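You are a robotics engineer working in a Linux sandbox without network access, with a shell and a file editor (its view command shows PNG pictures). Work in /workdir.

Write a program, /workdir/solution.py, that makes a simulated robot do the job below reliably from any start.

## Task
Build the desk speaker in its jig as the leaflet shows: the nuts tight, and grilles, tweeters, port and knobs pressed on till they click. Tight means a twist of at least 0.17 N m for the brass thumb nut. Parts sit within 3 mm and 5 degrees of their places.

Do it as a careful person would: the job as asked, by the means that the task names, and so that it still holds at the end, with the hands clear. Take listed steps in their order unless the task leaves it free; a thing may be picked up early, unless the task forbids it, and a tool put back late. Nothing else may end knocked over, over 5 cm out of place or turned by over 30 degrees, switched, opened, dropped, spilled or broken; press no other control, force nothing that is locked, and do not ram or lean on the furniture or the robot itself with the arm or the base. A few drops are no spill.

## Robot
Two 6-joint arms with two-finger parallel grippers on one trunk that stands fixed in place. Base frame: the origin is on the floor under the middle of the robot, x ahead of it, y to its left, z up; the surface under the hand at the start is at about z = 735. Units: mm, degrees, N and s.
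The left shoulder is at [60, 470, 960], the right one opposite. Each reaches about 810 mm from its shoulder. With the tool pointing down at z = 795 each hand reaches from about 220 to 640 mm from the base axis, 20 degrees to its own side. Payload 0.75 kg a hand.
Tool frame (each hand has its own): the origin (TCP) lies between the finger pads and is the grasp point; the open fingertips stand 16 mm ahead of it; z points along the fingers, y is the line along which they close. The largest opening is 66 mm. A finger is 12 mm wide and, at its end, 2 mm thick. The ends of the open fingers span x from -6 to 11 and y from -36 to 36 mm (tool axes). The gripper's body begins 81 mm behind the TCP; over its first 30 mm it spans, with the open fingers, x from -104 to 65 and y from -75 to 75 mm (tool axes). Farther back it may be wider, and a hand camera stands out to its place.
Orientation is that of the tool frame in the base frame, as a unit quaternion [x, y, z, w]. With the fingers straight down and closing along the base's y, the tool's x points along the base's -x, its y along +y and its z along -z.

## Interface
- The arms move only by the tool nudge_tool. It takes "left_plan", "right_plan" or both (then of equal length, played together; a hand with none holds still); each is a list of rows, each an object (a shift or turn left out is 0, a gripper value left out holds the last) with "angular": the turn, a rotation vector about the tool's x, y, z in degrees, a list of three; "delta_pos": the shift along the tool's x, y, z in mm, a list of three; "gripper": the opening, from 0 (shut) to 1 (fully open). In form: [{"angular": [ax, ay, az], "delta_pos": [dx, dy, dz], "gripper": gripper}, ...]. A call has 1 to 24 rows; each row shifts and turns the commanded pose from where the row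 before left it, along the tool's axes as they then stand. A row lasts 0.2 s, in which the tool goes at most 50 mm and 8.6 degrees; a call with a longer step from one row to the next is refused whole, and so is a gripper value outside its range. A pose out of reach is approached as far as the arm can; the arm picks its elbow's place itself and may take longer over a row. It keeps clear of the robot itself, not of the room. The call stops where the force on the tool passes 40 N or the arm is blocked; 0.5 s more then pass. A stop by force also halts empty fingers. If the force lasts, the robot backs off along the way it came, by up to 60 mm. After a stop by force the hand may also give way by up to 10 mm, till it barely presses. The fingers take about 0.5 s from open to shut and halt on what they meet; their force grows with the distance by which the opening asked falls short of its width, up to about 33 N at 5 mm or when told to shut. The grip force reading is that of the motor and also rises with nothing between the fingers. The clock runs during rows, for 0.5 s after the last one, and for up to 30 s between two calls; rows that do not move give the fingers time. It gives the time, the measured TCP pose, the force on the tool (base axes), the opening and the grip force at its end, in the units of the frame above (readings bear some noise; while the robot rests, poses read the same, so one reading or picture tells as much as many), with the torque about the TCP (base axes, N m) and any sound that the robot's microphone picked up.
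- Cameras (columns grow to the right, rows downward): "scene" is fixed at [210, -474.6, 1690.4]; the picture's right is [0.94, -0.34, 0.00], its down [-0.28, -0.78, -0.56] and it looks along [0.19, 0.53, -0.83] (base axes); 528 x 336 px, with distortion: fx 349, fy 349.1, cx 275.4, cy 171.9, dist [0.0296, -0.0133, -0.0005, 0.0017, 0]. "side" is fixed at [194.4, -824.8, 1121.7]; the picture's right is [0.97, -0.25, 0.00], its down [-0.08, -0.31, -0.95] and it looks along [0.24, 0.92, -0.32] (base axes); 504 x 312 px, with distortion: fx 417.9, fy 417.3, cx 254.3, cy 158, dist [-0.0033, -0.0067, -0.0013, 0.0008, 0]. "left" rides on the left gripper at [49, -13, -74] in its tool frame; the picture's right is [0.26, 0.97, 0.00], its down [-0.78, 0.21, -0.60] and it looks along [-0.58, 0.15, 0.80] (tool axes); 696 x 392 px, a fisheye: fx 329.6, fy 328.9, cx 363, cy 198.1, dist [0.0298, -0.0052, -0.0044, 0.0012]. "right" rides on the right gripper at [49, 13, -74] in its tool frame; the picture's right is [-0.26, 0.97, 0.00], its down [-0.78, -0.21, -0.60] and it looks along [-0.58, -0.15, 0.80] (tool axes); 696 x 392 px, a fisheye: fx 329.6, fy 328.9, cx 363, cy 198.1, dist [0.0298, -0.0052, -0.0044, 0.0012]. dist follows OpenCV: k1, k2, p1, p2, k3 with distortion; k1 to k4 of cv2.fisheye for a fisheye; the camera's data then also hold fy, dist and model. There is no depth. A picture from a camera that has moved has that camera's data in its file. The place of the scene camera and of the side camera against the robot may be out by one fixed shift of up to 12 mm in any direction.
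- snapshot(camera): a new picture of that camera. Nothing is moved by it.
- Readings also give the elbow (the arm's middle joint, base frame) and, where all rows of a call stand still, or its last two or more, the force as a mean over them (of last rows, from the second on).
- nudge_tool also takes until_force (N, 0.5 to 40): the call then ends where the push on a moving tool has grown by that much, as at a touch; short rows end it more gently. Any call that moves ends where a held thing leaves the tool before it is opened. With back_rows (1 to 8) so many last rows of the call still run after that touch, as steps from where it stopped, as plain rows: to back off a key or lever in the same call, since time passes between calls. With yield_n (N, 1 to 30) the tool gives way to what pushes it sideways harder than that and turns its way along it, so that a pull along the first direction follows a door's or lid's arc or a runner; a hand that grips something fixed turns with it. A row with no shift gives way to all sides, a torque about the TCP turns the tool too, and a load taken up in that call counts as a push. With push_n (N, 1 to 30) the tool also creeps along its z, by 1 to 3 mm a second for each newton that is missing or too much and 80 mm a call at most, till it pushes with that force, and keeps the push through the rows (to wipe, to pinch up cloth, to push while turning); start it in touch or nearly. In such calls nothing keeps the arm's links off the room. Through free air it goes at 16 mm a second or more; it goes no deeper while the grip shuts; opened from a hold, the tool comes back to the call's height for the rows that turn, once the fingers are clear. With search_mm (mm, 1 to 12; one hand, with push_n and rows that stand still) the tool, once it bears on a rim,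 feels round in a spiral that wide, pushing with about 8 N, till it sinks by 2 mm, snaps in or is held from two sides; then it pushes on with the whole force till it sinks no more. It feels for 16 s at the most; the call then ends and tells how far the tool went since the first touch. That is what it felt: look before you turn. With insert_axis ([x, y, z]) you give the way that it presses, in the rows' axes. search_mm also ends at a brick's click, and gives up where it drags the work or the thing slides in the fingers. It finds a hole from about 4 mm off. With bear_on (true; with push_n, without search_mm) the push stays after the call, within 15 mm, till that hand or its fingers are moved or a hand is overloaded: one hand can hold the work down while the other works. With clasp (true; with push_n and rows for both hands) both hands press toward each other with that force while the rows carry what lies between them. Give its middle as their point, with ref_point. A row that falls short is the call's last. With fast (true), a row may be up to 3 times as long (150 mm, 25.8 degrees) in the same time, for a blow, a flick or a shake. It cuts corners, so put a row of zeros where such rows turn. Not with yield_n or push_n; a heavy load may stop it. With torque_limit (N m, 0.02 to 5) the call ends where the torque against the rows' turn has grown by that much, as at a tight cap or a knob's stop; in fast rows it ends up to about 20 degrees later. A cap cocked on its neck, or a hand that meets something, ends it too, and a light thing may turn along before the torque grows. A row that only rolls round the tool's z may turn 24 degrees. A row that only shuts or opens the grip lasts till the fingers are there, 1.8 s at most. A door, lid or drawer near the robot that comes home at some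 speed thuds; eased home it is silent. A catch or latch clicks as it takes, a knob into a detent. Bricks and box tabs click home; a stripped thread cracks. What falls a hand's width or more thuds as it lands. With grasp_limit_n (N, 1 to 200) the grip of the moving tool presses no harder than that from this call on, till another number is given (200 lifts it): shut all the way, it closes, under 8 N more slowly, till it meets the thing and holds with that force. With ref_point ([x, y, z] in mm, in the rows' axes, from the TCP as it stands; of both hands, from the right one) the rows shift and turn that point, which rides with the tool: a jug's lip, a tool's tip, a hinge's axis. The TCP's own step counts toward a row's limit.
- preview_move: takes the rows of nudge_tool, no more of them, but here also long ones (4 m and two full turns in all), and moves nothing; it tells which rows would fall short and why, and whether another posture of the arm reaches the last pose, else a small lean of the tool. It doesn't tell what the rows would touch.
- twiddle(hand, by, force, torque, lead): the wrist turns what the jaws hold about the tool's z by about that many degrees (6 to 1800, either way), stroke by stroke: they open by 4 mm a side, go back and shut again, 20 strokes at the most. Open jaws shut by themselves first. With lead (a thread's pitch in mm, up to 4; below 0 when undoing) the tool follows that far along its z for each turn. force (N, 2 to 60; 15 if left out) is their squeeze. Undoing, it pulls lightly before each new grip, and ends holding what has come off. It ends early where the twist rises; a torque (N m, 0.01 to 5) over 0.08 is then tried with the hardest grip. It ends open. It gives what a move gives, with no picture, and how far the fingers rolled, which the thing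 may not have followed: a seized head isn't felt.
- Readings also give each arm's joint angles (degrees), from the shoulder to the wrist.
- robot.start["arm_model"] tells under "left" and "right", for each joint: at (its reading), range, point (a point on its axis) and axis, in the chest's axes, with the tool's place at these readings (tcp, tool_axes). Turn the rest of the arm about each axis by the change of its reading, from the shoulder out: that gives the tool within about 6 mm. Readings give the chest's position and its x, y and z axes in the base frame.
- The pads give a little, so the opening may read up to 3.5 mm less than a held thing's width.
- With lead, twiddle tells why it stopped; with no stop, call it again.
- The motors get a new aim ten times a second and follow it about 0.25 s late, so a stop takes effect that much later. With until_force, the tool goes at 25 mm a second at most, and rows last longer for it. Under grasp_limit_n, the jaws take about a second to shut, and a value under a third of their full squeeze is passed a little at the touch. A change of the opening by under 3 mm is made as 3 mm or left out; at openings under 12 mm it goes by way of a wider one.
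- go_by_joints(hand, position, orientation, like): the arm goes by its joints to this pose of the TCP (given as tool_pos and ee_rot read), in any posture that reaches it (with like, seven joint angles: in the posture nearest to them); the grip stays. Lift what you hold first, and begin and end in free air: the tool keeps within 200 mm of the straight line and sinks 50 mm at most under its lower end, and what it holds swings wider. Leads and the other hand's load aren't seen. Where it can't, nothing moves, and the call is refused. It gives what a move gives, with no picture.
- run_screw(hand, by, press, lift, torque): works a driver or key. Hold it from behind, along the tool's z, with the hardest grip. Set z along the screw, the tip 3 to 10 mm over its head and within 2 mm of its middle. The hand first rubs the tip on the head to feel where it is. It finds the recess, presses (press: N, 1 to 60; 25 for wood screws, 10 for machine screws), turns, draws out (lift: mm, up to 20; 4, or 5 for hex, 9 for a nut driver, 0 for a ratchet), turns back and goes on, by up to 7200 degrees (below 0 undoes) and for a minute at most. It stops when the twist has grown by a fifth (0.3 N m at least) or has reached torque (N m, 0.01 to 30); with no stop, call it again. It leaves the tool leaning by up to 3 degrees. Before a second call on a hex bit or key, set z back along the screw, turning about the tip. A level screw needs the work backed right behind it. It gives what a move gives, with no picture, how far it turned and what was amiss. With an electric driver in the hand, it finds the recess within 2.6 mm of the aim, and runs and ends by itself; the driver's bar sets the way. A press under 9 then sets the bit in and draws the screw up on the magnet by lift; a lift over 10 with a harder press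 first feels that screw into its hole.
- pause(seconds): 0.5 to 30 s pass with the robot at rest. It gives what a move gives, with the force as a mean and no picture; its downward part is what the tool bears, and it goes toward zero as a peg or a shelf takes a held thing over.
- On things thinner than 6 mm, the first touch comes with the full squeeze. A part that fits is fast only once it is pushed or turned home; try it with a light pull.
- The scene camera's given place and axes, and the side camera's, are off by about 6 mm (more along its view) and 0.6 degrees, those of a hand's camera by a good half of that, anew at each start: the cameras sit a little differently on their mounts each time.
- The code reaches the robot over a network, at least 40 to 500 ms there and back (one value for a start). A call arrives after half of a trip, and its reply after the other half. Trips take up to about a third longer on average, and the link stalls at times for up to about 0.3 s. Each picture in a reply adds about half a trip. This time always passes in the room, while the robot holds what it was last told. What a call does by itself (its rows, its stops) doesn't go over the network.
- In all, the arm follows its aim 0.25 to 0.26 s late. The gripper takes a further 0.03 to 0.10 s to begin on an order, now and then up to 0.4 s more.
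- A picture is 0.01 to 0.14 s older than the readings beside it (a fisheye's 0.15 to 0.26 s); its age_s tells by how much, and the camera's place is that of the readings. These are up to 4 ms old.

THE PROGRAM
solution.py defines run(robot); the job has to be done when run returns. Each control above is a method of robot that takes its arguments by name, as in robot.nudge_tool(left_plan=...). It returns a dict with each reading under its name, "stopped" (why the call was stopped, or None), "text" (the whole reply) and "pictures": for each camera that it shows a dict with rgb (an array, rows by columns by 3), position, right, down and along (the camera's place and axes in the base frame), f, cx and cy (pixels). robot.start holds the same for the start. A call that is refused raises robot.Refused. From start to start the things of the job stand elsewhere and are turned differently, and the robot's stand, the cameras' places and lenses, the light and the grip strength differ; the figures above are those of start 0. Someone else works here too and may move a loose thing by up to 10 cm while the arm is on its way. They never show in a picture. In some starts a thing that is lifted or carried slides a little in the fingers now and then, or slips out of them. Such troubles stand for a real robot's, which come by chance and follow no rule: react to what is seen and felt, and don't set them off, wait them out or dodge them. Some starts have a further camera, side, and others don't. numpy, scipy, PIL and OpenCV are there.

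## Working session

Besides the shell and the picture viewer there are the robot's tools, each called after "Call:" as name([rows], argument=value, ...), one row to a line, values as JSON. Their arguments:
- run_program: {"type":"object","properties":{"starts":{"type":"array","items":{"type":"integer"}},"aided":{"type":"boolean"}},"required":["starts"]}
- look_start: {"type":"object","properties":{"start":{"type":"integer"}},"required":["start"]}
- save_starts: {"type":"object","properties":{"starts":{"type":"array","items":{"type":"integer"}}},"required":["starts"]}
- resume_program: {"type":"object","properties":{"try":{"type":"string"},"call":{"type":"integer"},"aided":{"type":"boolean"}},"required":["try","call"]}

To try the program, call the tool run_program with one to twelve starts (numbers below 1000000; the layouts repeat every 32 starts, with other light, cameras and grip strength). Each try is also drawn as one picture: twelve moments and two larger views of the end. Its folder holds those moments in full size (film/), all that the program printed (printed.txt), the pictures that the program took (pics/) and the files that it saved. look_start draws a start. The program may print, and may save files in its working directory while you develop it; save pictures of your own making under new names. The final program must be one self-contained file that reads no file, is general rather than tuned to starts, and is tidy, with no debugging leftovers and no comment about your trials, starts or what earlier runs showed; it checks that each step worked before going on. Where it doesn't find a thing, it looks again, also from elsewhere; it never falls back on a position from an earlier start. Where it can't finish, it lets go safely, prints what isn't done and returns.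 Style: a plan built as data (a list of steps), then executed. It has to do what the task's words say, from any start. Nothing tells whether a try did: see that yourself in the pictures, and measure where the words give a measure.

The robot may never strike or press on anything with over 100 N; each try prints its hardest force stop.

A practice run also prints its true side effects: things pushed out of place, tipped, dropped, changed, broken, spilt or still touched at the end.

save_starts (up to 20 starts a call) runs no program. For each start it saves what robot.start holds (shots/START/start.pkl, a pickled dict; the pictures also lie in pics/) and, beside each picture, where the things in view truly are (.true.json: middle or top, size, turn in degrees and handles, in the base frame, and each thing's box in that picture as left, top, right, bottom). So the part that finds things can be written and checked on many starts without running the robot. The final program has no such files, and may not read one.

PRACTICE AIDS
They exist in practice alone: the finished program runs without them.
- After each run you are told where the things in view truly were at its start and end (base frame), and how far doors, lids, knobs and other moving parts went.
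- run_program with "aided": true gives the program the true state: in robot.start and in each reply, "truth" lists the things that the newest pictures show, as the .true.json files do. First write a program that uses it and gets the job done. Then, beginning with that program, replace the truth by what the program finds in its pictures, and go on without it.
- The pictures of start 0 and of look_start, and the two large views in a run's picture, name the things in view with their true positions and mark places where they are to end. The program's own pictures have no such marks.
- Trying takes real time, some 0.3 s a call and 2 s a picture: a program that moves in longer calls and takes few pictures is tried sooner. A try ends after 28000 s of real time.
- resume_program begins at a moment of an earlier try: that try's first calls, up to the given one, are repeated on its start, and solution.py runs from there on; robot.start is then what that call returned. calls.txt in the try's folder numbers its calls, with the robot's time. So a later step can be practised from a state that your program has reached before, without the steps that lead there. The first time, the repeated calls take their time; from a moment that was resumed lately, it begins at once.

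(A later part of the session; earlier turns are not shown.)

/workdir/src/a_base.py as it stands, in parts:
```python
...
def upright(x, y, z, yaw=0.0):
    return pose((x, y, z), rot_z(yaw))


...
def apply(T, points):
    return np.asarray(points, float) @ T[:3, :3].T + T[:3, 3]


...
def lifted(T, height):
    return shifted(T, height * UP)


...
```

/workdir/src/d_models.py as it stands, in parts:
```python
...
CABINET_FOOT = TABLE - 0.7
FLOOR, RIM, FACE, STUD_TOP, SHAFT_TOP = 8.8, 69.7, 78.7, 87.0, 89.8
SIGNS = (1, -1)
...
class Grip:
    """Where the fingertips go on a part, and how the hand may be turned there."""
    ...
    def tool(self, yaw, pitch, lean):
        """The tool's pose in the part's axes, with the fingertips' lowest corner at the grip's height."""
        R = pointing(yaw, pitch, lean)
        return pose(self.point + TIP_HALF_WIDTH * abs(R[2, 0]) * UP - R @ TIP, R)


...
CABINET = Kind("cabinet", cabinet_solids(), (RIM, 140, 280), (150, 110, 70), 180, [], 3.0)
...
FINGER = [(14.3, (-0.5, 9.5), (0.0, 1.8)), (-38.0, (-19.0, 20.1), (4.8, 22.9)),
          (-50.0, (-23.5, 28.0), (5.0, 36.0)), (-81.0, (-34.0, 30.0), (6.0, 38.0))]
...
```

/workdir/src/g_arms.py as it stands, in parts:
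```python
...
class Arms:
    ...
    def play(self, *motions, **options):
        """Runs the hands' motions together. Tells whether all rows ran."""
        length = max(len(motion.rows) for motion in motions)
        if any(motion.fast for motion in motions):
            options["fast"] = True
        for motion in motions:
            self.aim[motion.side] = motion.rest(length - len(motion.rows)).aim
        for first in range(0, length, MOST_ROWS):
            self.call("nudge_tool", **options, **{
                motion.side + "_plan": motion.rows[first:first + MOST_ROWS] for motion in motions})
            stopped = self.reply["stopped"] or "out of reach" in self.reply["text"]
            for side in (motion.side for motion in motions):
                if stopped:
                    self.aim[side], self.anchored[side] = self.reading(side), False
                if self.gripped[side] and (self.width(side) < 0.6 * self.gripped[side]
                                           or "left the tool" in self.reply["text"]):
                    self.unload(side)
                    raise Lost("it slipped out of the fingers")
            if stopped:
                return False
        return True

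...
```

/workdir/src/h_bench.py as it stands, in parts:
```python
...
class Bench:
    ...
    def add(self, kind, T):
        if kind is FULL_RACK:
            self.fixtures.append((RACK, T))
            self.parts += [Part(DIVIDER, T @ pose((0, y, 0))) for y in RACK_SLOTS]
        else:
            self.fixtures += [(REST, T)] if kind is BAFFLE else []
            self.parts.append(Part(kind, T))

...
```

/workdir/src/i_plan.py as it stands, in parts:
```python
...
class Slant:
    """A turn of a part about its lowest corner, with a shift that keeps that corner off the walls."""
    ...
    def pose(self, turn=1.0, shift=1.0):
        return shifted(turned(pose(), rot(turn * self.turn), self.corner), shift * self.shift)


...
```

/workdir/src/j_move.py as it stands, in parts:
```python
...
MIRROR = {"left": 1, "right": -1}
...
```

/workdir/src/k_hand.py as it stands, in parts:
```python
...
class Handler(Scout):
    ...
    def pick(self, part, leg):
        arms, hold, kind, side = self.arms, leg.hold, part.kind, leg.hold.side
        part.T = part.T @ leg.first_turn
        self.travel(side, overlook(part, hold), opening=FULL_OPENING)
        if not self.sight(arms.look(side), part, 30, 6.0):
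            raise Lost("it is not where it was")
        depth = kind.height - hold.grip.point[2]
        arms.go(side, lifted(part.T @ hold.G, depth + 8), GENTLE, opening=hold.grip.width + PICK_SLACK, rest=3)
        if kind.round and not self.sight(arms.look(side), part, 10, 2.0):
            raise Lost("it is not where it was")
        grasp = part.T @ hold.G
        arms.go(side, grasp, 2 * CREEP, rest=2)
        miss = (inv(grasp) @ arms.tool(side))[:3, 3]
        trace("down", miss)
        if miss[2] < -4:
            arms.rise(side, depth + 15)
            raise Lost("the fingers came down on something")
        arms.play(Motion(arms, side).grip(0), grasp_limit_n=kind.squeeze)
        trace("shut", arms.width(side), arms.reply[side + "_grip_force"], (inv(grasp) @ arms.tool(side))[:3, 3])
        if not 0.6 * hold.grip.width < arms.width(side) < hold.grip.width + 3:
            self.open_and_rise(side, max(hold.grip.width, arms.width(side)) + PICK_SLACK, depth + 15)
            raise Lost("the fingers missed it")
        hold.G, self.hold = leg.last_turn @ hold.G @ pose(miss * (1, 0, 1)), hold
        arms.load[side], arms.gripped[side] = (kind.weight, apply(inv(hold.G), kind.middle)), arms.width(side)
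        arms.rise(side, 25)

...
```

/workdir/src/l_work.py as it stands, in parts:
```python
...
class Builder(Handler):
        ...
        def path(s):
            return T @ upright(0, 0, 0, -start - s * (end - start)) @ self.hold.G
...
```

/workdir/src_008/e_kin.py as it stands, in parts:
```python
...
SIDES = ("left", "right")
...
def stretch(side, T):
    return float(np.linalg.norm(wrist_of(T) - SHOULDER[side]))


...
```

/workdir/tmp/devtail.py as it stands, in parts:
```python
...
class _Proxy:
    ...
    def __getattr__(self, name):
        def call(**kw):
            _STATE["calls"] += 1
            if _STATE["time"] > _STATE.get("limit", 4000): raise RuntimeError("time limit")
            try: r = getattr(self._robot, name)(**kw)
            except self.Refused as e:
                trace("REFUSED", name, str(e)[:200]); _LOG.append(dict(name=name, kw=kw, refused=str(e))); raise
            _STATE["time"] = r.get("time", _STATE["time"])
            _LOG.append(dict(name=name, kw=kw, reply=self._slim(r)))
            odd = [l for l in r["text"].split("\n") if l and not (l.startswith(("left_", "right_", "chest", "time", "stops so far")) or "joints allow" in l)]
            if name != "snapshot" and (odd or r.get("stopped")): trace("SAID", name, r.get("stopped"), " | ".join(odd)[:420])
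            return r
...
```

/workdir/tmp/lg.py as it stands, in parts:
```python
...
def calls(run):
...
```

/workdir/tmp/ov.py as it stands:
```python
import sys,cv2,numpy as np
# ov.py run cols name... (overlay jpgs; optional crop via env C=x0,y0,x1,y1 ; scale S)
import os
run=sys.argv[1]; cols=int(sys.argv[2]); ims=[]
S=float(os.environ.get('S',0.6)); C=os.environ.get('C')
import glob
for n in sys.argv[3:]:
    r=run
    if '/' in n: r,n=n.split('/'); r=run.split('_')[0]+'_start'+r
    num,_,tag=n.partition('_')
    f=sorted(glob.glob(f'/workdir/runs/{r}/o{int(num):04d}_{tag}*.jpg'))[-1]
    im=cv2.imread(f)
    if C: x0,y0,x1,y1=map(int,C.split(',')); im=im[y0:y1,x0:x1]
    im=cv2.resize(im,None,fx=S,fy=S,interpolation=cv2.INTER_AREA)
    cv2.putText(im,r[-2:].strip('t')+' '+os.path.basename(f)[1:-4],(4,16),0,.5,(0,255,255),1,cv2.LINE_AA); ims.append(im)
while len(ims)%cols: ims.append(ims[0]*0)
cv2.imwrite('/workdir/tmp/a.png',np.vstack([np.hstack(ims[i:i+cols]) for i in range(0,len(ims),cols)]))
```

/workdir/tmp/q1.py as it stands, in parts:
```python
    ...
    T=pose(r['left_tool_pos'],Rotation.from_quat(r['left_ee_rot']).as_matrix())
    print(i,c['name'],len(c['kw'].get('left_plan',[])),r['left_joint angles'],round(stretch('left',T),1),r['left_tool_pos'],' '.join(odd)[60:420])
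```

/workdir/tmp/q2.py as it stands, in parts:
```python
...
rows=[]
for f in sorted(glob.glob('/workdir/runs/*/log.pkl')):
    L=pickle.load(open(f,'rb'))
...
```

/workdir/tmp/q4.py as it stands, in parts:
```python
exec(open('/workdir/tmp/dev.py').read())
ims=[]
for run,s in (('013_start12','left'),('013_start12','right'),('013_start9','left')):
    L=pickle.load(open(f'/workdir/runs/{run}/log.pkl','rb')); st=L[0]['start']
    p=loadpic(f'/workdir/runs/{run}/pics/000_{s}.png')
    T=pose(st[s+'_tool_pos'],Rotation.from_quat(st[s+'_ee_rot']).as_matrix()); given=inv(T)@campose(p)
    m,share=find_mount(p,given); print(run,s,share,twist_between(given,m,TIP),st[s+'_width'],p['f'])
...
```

View /workdir/tmp/a.png

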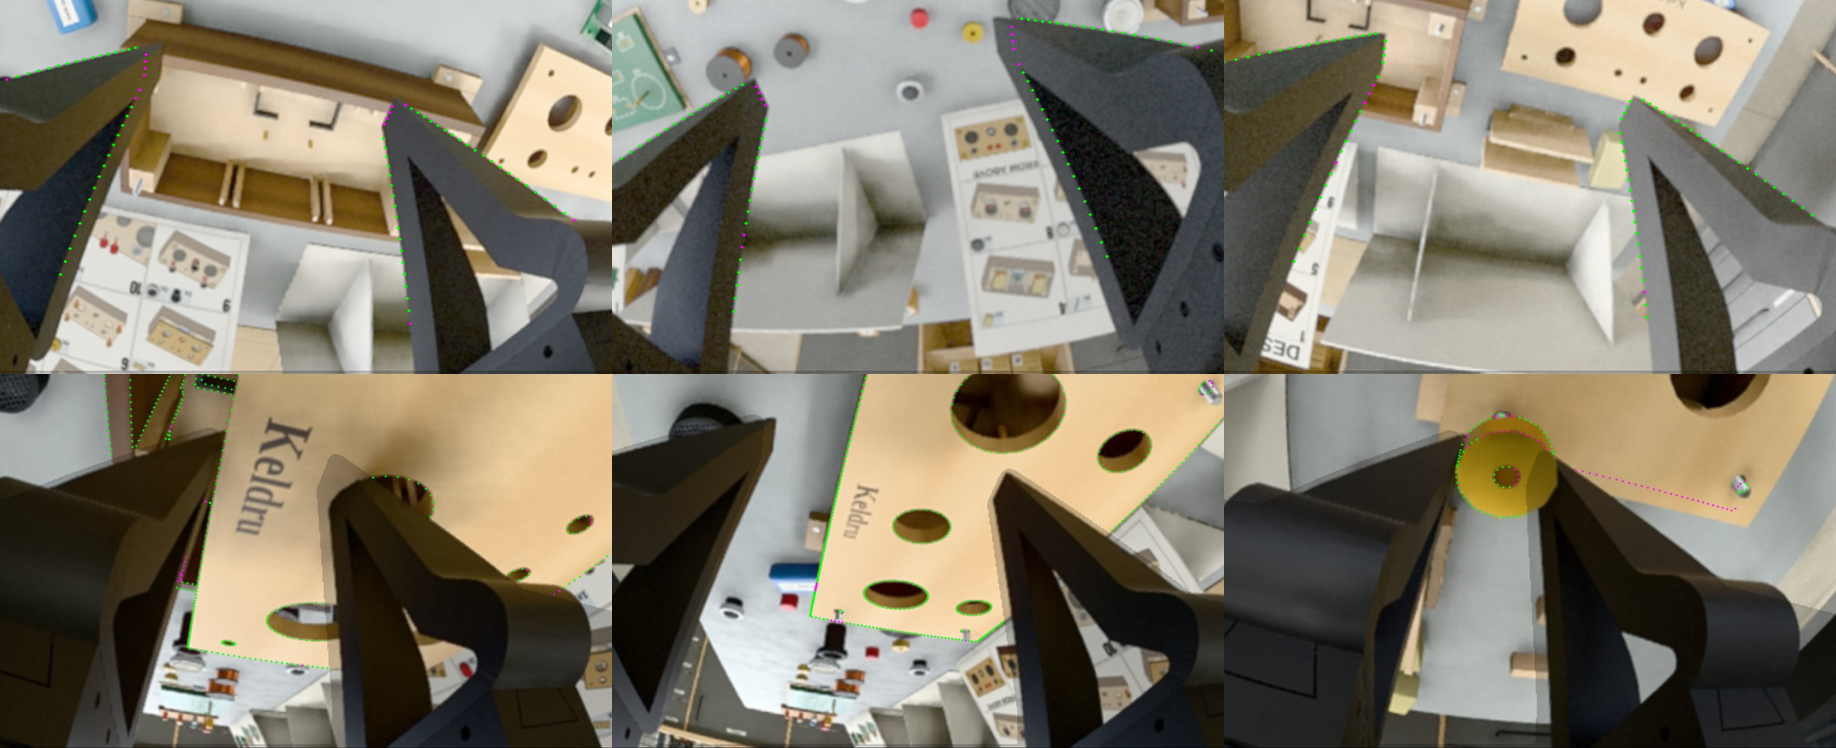

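```bash
cd /workdir; for s in 23 2 18; do echo == $s; python3 tmp/ct.py 013_start$s | sed -E 's/\|[0-9]+ SAID nudge_tool None heard: snap\|/SNAP/g; s/sight\([^)]*\)/S/g' | cut -c1-560; done
```

```text
== 23
 |18 lacking []|
18 31s amplifier 5.4 lay_in left 0 0 [309.9 65.7 735.0] 35.0 [461.5 86.1 743.1] -178.8 S shut46.9 L L f10/12 s9 f4/4 f-0/1 f-2/1 seat(q0.48 0.2 -0.5 -0.8 0.1 0.1 -0.2)
41 111s baffle 6.5 lay_in left 0 0 [352.7 412.1 755.0] -88.8 [430.5 85.4 804.0] -88.8 S shut29.7 L L f22/24 f19/20 f16/19 s17 s16 f11/11 f6/8 f3/5 f0/3 seat(q0.87 0.7 3.3 0.1 0.2 -0.1 0.1)
66 157s driver 5.0 set_down right 0 0 [427.8 -156.3 735.0] 45.0 [290.5 0.0 735.0] 60.0 S S shut49.7 held(0.64 0.6 -0.1 0.2 1.2 -9.8 0.2) f4/3 f-2/-1 f-4/-1
82 189s driver 0.0 lay_in left 0 0 [290.5 0.0 735.0] -59.8 [410.9 163.0 792.0] -43.8 S S shut50.0 held(0.44 1.0 -0.1 -2.0 -0.6 -1.6 0) L L f22/22 f18/17 f13/12 f8/7 f3/2 f-2/1 seat(q0.96 0.7 -0.4 -1.5 -0.1 0.3 0)
107 232s grille 5.5 set_down right 0 0 [529.1 -165.4 735.0] 90.0 [265.5 -20.0 735.0] 90.0 S S shut58.1 f4/3 f-2/1
122 262s grille 0.2 click_in left 0 0 [266.2 -19.1 735.0] -90.1 [410.9 163.0 813.0] -43.8 S S shut58.1 held(0.76 -1.4 0.1 -0.5 0.2 3.0 0) L L f11/11 f6/7 f2/4 f-1/2 p11/-0.4 SNAP p17/-2.2 seat(q0.84 -0.4 0.4 0.8 1.4 2.5 0)
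147 307s port 3.9 click_in right 24 0 [286.7 -340.2 735.0] 120.0 [404.5 84.9 777.6] 61.1 S S shut37.8 L L f36/38 f33/36 s31 f27/27 f13/13 f8/8 f4/4 f-0/2 f-2/2 SNAP p11/-0.7 seat(q0.66 0.2 0.6 -0.1 0.1 0.2 0)
177 361s tweeter 5.0 set_down right 0 0 [353.8 -142.9 735.0] 45.0 [290.5 -40.0 735.0] 75.0 S S shut31.1 f4/6 f1/2 f-2/1
192 386s tweeter 0.0 click_in left 0 0 [291.4 -37.8 735.0] -90.0 [466.9 164.2 802.5] -28.8 S S shut31.1 L L f13/13 f8/9 f5/5 f1/1 f-2/1 p11/-0.1 p17/-0.2 seat(q0.63 -0.1 -0.1 1.4 -1.3 1.4 0) |217 unsnapped True [-0.1 -0.1 1.3 -1.3 1.3 -0.0]| |219 on top [0.3 -0.1 -0.9 0.1 -0.0 0.0] 27.3| SNAP p14/-1.6 seat(q0.79 -0.8 -0.3 0.2 -2.1 2.3 0)
225 442s knob 6.2 set_down right 0 0 [289.1 -196.6 735.0] 45.0 [290.5 0.0 735.0] 60.0 S S shut19.2 f4/2 f-3/1
239 468s knob 0.3 click_in left 0 0 [291.7 1.4 735.0] -75.1 [469.2 102.2 814.0] -43.8 S S shut19.6 L L f11/10 f5/10 s8 s6 f1/4 f-1/3 SNAP p11/-0.8 seat(q0.84 2.4 -0.6 -4.8 -1.5 1.9 0)
== 2
 |18 lacking []|
18 32s amplifier 7.8 lay_in left -20 0 [367.3 29.1 735.0] -107.0 [559.1 81.6 743.1] 179.9 S shut47.0 L L f9/7 f3/2 f-2/1 seat(q0.70 0.7 -0.3 -0.2 0.1 -0.1 0.1)
37 101s baffle 8.1 lay_in left 16 0 [458.7 409.0 755.0] -89.9 [528.1 81.7 804.0] -90.0 S shut30.5 L L f21/20 f16/18 |52 SAID nudge_tool stopped in row 3 (left hand): it sank and bears again, or is held from two sides; the commanded pose is now the measured one the left | |52 searched 18.3 [-1.5 2.0 1.8 -1.4 -0.6 -0.1]| f-2/8 |54 SAID nudge_tool None the left tool went since the first touch: [-3.5, 4.1, -2.1]| |54 searched 7.8 [-0.5 2.0 3.9 -2.6 -2.4 -0.0]| f-1/2 seat(q0.89 -0.6 2.0 0.5 -0.1 0 -0.2)
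59 160s driver 5.0 set_down right 0 0 [582.0 -313.6 735.0] 15.0 [338.1 -0.0 735.0] 60.0 S S shut49.5 f4/2 f-2/-1 f-4/-1
75 192s driver 0.0 lay_in left 0 0 [338.2 2.2 735.0] -60.1 [510.1 159.7 792.0] -30.0 S S shut49.2 L f26/25 f20/20 f16/15 f10/6 f2/1 f-2/1 seat(q0.98 0.8 -0.1 -1.7 -0.1 -0.1 0)
98 232s grille 6.3 set_down right 0 0 [364.6 -334.2 735.0] 30.0 [338.1 -0.0 735.0] 60.0 S S shut58.0 f4/3 f-2/-0 f-4/-0
114 263s grille 0.1 click_in left 0 0 [337.5 -0.5 735.0] -60.0 [510.1 159.7 813.0] -30.0 S S shut57.8 held(0.67 0.4 -0.1 -1.4 -0.4 3.2 0) L L f12/13 f9/11 f6/11 |133 SAID nudge_tool stopped in row 3 (left hand): it sank and bears again, or is held from two sides; the commanded pose is now the measured one the left | |133 searched 10.6 [0.2 -0.6 2.9 -0.2 -0.2 -0.1]| f-2/7 |135 SAID nudge_tool stopped in row 3 (left hand): it sank and bears again, or is held from two sides; the commanded pose is now the measured one the left | |135 searched 6.5 [2.5 -2.4 2
151 331s port 5.8 set_down right 0 0 [489.3 -264.4 735.0] 30.0 [338.1 -0.0 735.0] 60.0 S S shut37.5 f4/-0 f-4/-1
166 359s port 0.8 click_in left 8 0 [337.3 2.3 735.0] -60.0 [502.1 81.7 777.6] -45.0 S S shut35.0 L held(0.68 -0.2 0.1 0.8 -1.2 -2.1 0.2) L L f37/39 |185 SAID nudge_tool None the left tool went since the first touch: [-0.7, 0.5, -3.2]| |185 searched 39.2 [2.2 -2.5 33.0 -0.9 -1.5 0.7]| f28/33 |187 SAID nudge_tool stopped in row 3 (left hand): it sank and bears again, or is held from two sides; the commanded pose is now the measured one the left | |187 searched 32.5 [-4.1 4.7 -1.1 0.4 2.0 -0.4]| f-2/6 p11/-6.7 p17/-1.1 seat(q0.71 0.4 0.1 1.0 -0.1 -0.2 0) |
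211 456s tweeter 2.6 click_in left 24 0 [383.1 -104.4 735.0] -60.0 [566.1 159.6 802.5] -0.0 S |213 LOST tweeter it is not where it was| |217 look for tweeter [383.1 -104.4 735.0] True [389.0 -56.4 733.5]|
217 470s tweeter 1.6 click_in left 16 0 [389.0 -56.4 733.5] -60.0 [566.1 159.6 802.5] -15.0 S S shut31.0 L L f10/8 f3/4 f-0/2 f-2/1 p11/-0.5 SNAP p17/-1.4 seat(q0.73 -1.1 0 0.8 0.3 1.0 0)
241 512s knob 8.0 set_down right 0 0 [580.3 -226.8 735.0] -30.0 [363.1 -60.0 735.0] 60.0 S S shut19.5 f4/1 f-4/1
256 541s knob 2.7 click_in left 16 0 [360.7 -56.1 735.0] -60.2 [567.1 97.6 814.0] -30.0 S S shut19.5 L L f12/14 f10/8 f4/4 f-1/4 SNAP p11/-2.3 seat(q0.86 -0.6 -0.1 2.7 1.3 2.3 0)
== 18
 |18 lacking []|
18 30s amplifier 8.5 lay_in right 24 0 [361.1 -72.9 735.0] -177.9 [513.3 -23.3 743.1] -0.2 S shut47.2 held(0.49 -2.5 0 -0.6 -0.2 0.4 0.2) L L f10/10 f5/6 f2/2 f-2/1 seat(q0.48 -0.7 0.4 1.3 -0.3 -1.1 -0.2)
38 100s baffle 10.7 lay_in left 30 0 [413.0 306.4 755.0] -90.1 [482.3 -23.2 804.0] -90.2 S shut31.7 held(0.56 2.1 0.5 -0.3 -1.2 -0.5 -3.0) L L f22/23 f19/20 f16/20 s15 f10/12 f7/10 f3/5 f0/3 seat(q0.71 2.6 0.1 -0.1 0.1 -0.1 -0.2)
65 148s driver 4.4 lay_in right 32 0 [524.3 -370.9 735.0] -60.0 [464.6 54.9 792.0] 29.7 S S shut49.8 L f22/21 f16/12 f8/6 f2/3 f-1/1 f-2/1 seat(q0.82 2.0 0.8 -1.2 0.2 0 0)
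87 186s grille 4.4 click_in right 32 0 [553.3 -228.7 735.0] 90.0 [464.6 54.9 813.0] 29.7 S S shut57.8 L f14/15 f11/11 f6/10 s4 f-0/2 f-2/1 p11/-1.1 SNAP p17/-2.9 seat(q0.64 -0.8 -0.3 0.7 0.3 -0.2 0)
113 229s port 2.6 click_in right 16 0 [419.3 -475.4 735.0] -90.0 [456.3 -23.1 777.6] 44.7 S S shut35.6 L L f39/39 f34/37 s36 s34 f30/32 f27/29 f25/28 s28 s28 s28 s28 s28 s28 s28 s29 s28 s29 held(0.66 -0.1 0 -0.1 -0.3 -9.6 0) L L f38/38 f33/30 f26/24 f10/9 f4/2 f-2/1 p11/-0.6 p17/0.0 seat(q0.65 0.4 0.2 0.5 -0.2 -0.3 0) |163 unsnapped True [0.4 0.1 0.5 -0.1 -0.3 -0.0]| |165 on top [1.0 0.0 0.5 0.1 -0.1 0.1] 31.4| SNAP p14/-1.0 seat(q0.63 0.6 0.6 -0.9 0.2 0.2 0)
170 328s tweeter 2.2 click_in left 16 0 [286.9 -2.6 735.0] -15.0 [520.6 54.7 802.5] -15.2 S S shut31.0 L f11/13 f8/8 f3/2 f-2/1 SNAP p11/-0.7 seat(q0.69 -1.5 0.1 1.4 0.4 1.2 0)
191 365s knob 4.3 click_in right 24 0 [352.8 -373.9 735.0] -90.0 [521.4 -7.3 814.0] 44.7 S S shut19.5 L L f11/11 f6/11 s6 f2/4 f-0/4 SNAP p11/-1.8 seat(q0.79 -1.2 -0.8 2.6 1.2 -1.6 0)
```

```bash
cd /workdir; grep -E "^(29[0-9]|3[0-5][0-9]) " runs/013_start16/trace.txt | grep -v "feed\|go_by\|held" | cut -c1-140; ls runs/013_start16 | grep -E "o03" | tr '\n' ' '
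```

```text
290 578s shut 42.20 2.70 [0.73 -1.17 1.15]
299 596s LEG pad 4.45 lay_in right 0 0 [287.8 -0.36 735.0] 89.84 [478.3 -157.4 743.1] -0.42
303 607s sight pad 0.57 64 0.55 [-0.49 -5.43 0.34 0.84 -0.03 0.78]
305 612s down [0.94 -0.70 0.51]
306 614s shut 38.60 3.70 [1.40 -0.56 2.77]
311 623s host 0.78 333 [0.83 -0.71 0.20 -0.02 -0.13 0.03]
311 623s line up [1.37 -1.76 -2.32 0.06 -0.35 -0.17]
323 645s host 0.73 522 [0.20 -0.84 0.74 -0.06 -0.44 0.05]
323 645s seated pad 0.77 87 0.70 [2.99 0.06 -0.25 -0.79 0.32 -0.25]
323 645s CHECK pad [2.99 0.06 -0.25 -0.79 0.32 -0.25]
323 645s LEG pad 6.01 lay_in left 16 0 [544.6 383.5 735.0] -14.85 [479.5 11.6 743.1] -0.42
326 653s sight pad 0.78 88 0.74 [-1.46 0.50 0.01 -0.18 -0.42 0.65]
328 658s down [0.00 -0.44 0.39]
329 660s shut 39.80 3.90 [1.95 -1.62 1.51]
334 668s host 0.54 146 [0.20 -0.78 0.95 0.18 -0.08 -0.18]
334 668s line up [0.37 0.79 -3.23 0.37 -0.03 0.10]
348 692s host 0.65 480 [0.18 -0.49 0.71 0.09 -0.08 -0.27]
348 692s seated pad 0.84 80 0.73 [4.14 -0.93 -0.95 0.47 -0.31 -0.09]
348 692s CHECK pad [4.14 -0.93 -0.95 0.47 -0.31 -0.09]
o0303_sight.jpg o0311_host.jpg o0323_host.jpg o0323_seated.jpg o0326_sight.jpg o0334_host.jpg o0348_host.jpg o0348_seated.jpg 
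```

```bash
cd /workdir; S=0.55 C=200,0,1200,600 python3 tmp/ov.py 013_start16 3 303 311 323_seated 326 334 348_seated
```

```text
(no output)
```

View /workdir/tmp/a.png

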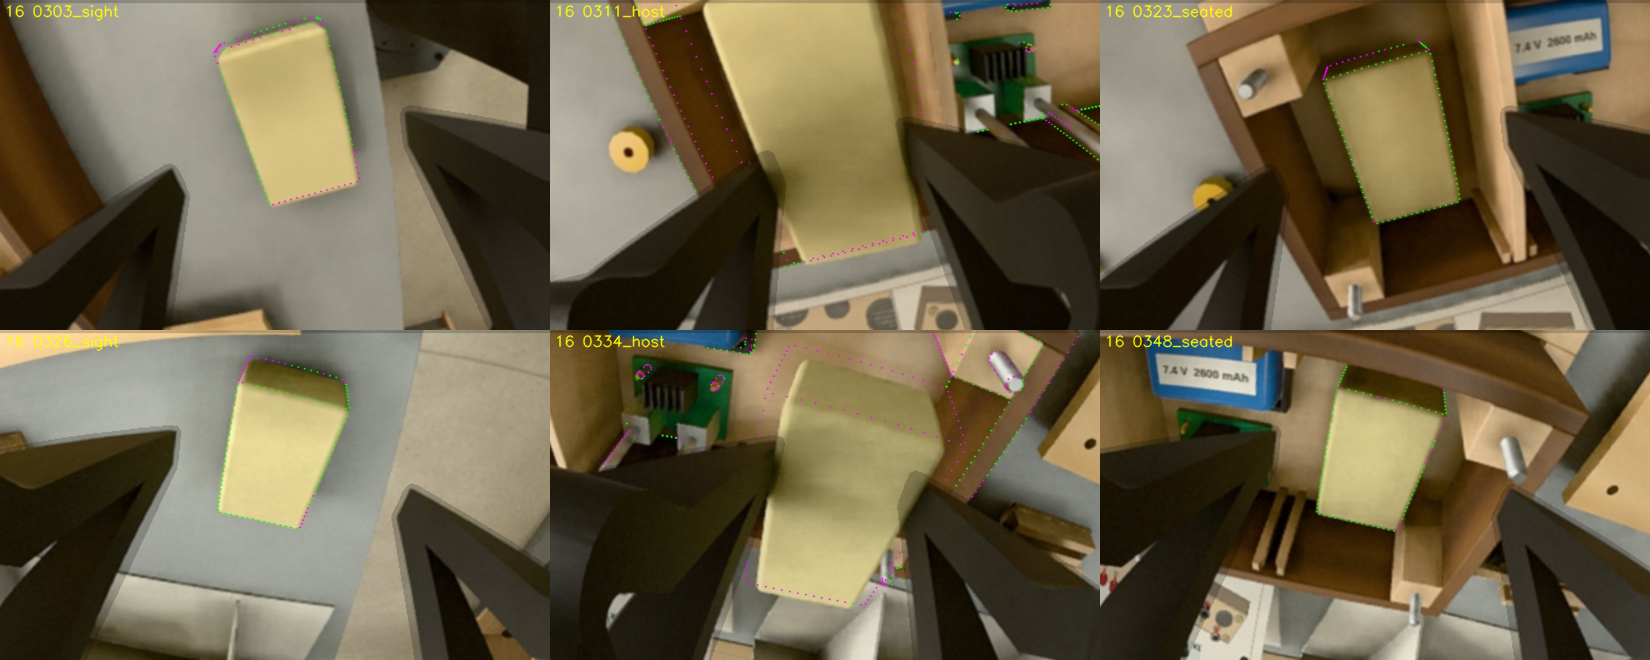

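```bash
cd /workdir; ls runs | tr '\n' ' '; cat > tmp/q5.py <<'E'
exec(open('/workdir/tmp/dev.py').read())
import os
for d in sorted(glob.glob('/workdir/runs/*')):
    if not os.path.exists(d+'/log.pkl'): continue
    L=pickle.load(open(d+'/log.pkl','rb')); calls=[c for c in L if isinstance(c,dict) and 'reply' in c and c['name']!='snapshot']
    n=sum(1 for c in calls if 'grasp_limit_n' in c['kw'])
    for i,c in enumerate(calls):
        t=c['reply']['text']
        if 'left the tool' in t or 'thud' in t:
            s='left' if 'left_plan' in c['kw'] else 'right'; r=c['reply']; p=calls[i-1]['reply']
            g=max([j for j in range(i) if 'grasp_limit_n' in calls[j]['kw']] or [0]); k=sum(1 for c in calls[:i] if 'grasp_limit_n' in c['kw'])
            print(d[14:],'grasp',k,'of',n,'calls since',i-g,'t since %.1f'%(r['time']-calls[g]['reply']['time']),'w',p[s+'_width'],r[s+'_width'],'from',calls[g]['reply'][s+'_tool_pos'],'at',r[s+'_tool_pos'],'thud' in t,'left the tool' in t, t[t.find('stopped in'):][:18])
E
python3 tmp/q5.py
```

```text
003_start0 004_start0 005_start0 005_start16 005_start5 006_start0 006_start16 006_start5 007_start0 007_start16 007_start2 007_start23 007_start5 007_start9 008_start0 008_start16 008_start2 008_start23 008_start5 008_start9 009_start0 009_start1 009_start2 009_start3 010_start0 010_start1 010_start2 010_start3 011_start0 011_start1 011_start2 011_start3 012_start0 012_start1 013_start0 013_start12 013_start16 013_start17 013_start18 013_start2 013_start23 013_start24 013_start3 013_start5 013_start7 013_start9 008_start16 grasp 7 of 7 calls since 1 t since 2.2 w 31.2 0.0 from [358.7, 260.0, 775.3] at [358.9, 260.7, 803.0] False True stopped in row 4 (
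008_start2 grasp 1 of 8 calls since 2 t since 4.0 w 4.8 0.0 from [381.8, 29.6, 820.6] at [381.8, 31.7, 902.5] False True stopped in row 5 (
008_start5 grasp 2 of 10 calls since 3 t since 6.4 w 36.8 0.0 from [346.1, 118.2, 759.4] at [460.2, 52.1, 839.8] False True stopped in row 12 
013_start3 grasp 4 of 5 calls since 53 t since 117.1 w 4.9 66.1 from [551.0, 305.4, 804.3] at [226.6, 424.9, 904.5] True False d
013_start5 grasp 10 of 10 calls since 2 t since 3.5 w 31.4 0.0 from [402.1, 360.4, 769.7] at [405.2, 359.9, 850.7] False True stopped in row 5 (
```

```bash
cd /workdir; cat > tmp/q6.py <<'E'
exec(open('/workdir/tmp/dev.py').read())
B=CABINET.shape.boxes; B=B[B[:,5]>30]
def clear(P):
    d=np.maximum(np.maximum(B[None,:,:3]-P[:,None],P[:,None]-B[None,:,3:]),-1e9)
    out=np.linalg.norm(np.maximum(d,0),axis=2)+np.minimum(d.max(2),0)
    return out.min()
def pts(w):
    P=[]
    for (z0,xs0,ys0),(z1,xs1,ys1) in zip(FINGER,FINGER[1:]):
        for s in np.linspace(0,1,int((z0-z1)/1.2)):
            xs,ys=np.add(xs0,s*np.subtract(xs1,xs0)),np.add(ys0,s*np.subtract(ys1,ys0))
            P+=[(x,sg*(w/2+ys[1]),z0+s*(z1-z0)) for x in np.linspace(*xs,9) for sg in SIGNS]
    return np.array(P)
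H=pts(37)
for cab in ((530,30),(530,80),(480,30),(480,-20),(480,-70),(530,130)):
    C=upright(*cab,CABINET_FOOT); res=[]
    for side in SIDES:
      m=MIRROR[side]
      for lean in (4,6,8,10,12,15):
        for gy in (-20,-10,0,10,20,26):
          for gz in (9,12):
            for pitch in (0,4,8,12,16,20,24,28,32):
              for up in (0,3):
                G=Grip((0,m*gy,gz),37).tool(-90*m,pitch,0)
                T=pose((-26,0,FLOOR+up))@Slant((18.5,0,0),(0,lean,0),(-.7,0,0)).pose()@G
                st=max(stretch(side,C@lifted(T,h)) for h in (0,15))
                if st<598: res.append((round(clear(apply(T,H)),1),side,lean,gy,gz,pitch,up,round(st)))
    res.sort(reverse=True); print(cab,res[:4],[r for r in res if r[4]==9 and r[6]==0][:2])
E
python3 tmp/q6.py
```

```text
(530, 30) [(np.float64(6.5), 'left', 15, 26, 12, 32, 3, 582), (np.float64(6.4), 'left', 15, 26, 12, 28, 3, 590), (np.float64(6.3), 'left', 15, 26, 12, 28, 0, 590), (np.float64(6.1), 'left', 15, 26, 12, 32, 0, 582)] [(np.float64(5.3), 'left', 15, 26, 9, 32, 0, 581), (np.float64(5.3), 'left', 15, 26, 9, 28, 0, 589)]
(530, 80) [(np.float64(10.7), 'left', 15, 0, 12, 20, 3, 594), (np.float64(10.6), 'left', 15, -10, 12, 24, 3, 591), (np.float64(10.6), 'left', 15, -20, 12, 24, 3, 596), (np.float64(10.2), 'left', 15, -10, 12, 28, 3, 582)] [(np.float64(9.3), 'left', 15, -10, 9, 24, 0, 590), (np.float64(9.2), 'left', 15, -20, 9, 24, 0, 596)]
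(480, 30) [(np.float64(12.2), 'left', 15, -20, 12, 20, 3, 596), (np.float64(11.3), 'left', 15, -20, 12, 20, 0, 596), (np.float64(11.0), 'left', 15, 0, 12, 16, 3, 593), (np.float64(11.0), 'left', 15, -20, 9, 20, 3, 596)] [(np.float64(10.4), 'left', 15, -20, 9, 20, 0, 596), (np.float64(9.8), 'left', 15, 0, 9, 16, 0, 593)]
(480, -20) [(np.float64(10.7), 'right', 15, 0, 12, 20, 3, 590), (np.float64(10.7), 'right', 15, -10, 12, 20, 3, 596), (np.float64(10.6), 'right', 15, -10, 12, 24, 3, 586), (np.float64(10.6), 'right', 15, -20, 12, 24, 3, 593)] [(np.float64(9.5), 'right', 15, -10, 9, 20, 0, 596), (np.float64(9.3), 'right', 15, -10, 9, 24, 0, 585)]
(480, -70) [(np.float64(13.6), 'right', 15, 0, 12, 4, 3, 598), (np.float64(13.6), 'right', 15, -10, 12, 8, 3, 594), (np.float64(13.2), 'right', 15, -10, 12, 8, 0, 594), (np.float64(13.1), 'right', 15, -10, 12, 12, 3, 584)] [(np.float64(12.1), 'right', 15, -10, 9, 8, 0, 593), (np.float64(11.4), 'right', 15, 0, 9, 4, 0, 597)]
(530, 130) [(np.float64(13.1), 'left', 15, -10, 12, 12, 3, 590), (np.float64(12.5), 'left', 15, -10, 9, 8, 3, 598), (np.float64(12.5), 'left', 15, -20, 12, 16, 3, 587), (np.float64(12.4), 'left', 15, 10, 12, 4, 3, 596)] [(np.float64(12.1), 'left', 15, -10, 9, 8, 0, 598), (np.float64(11.3), 'left', 15, -10, 9, 12, 0, 589)]
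```

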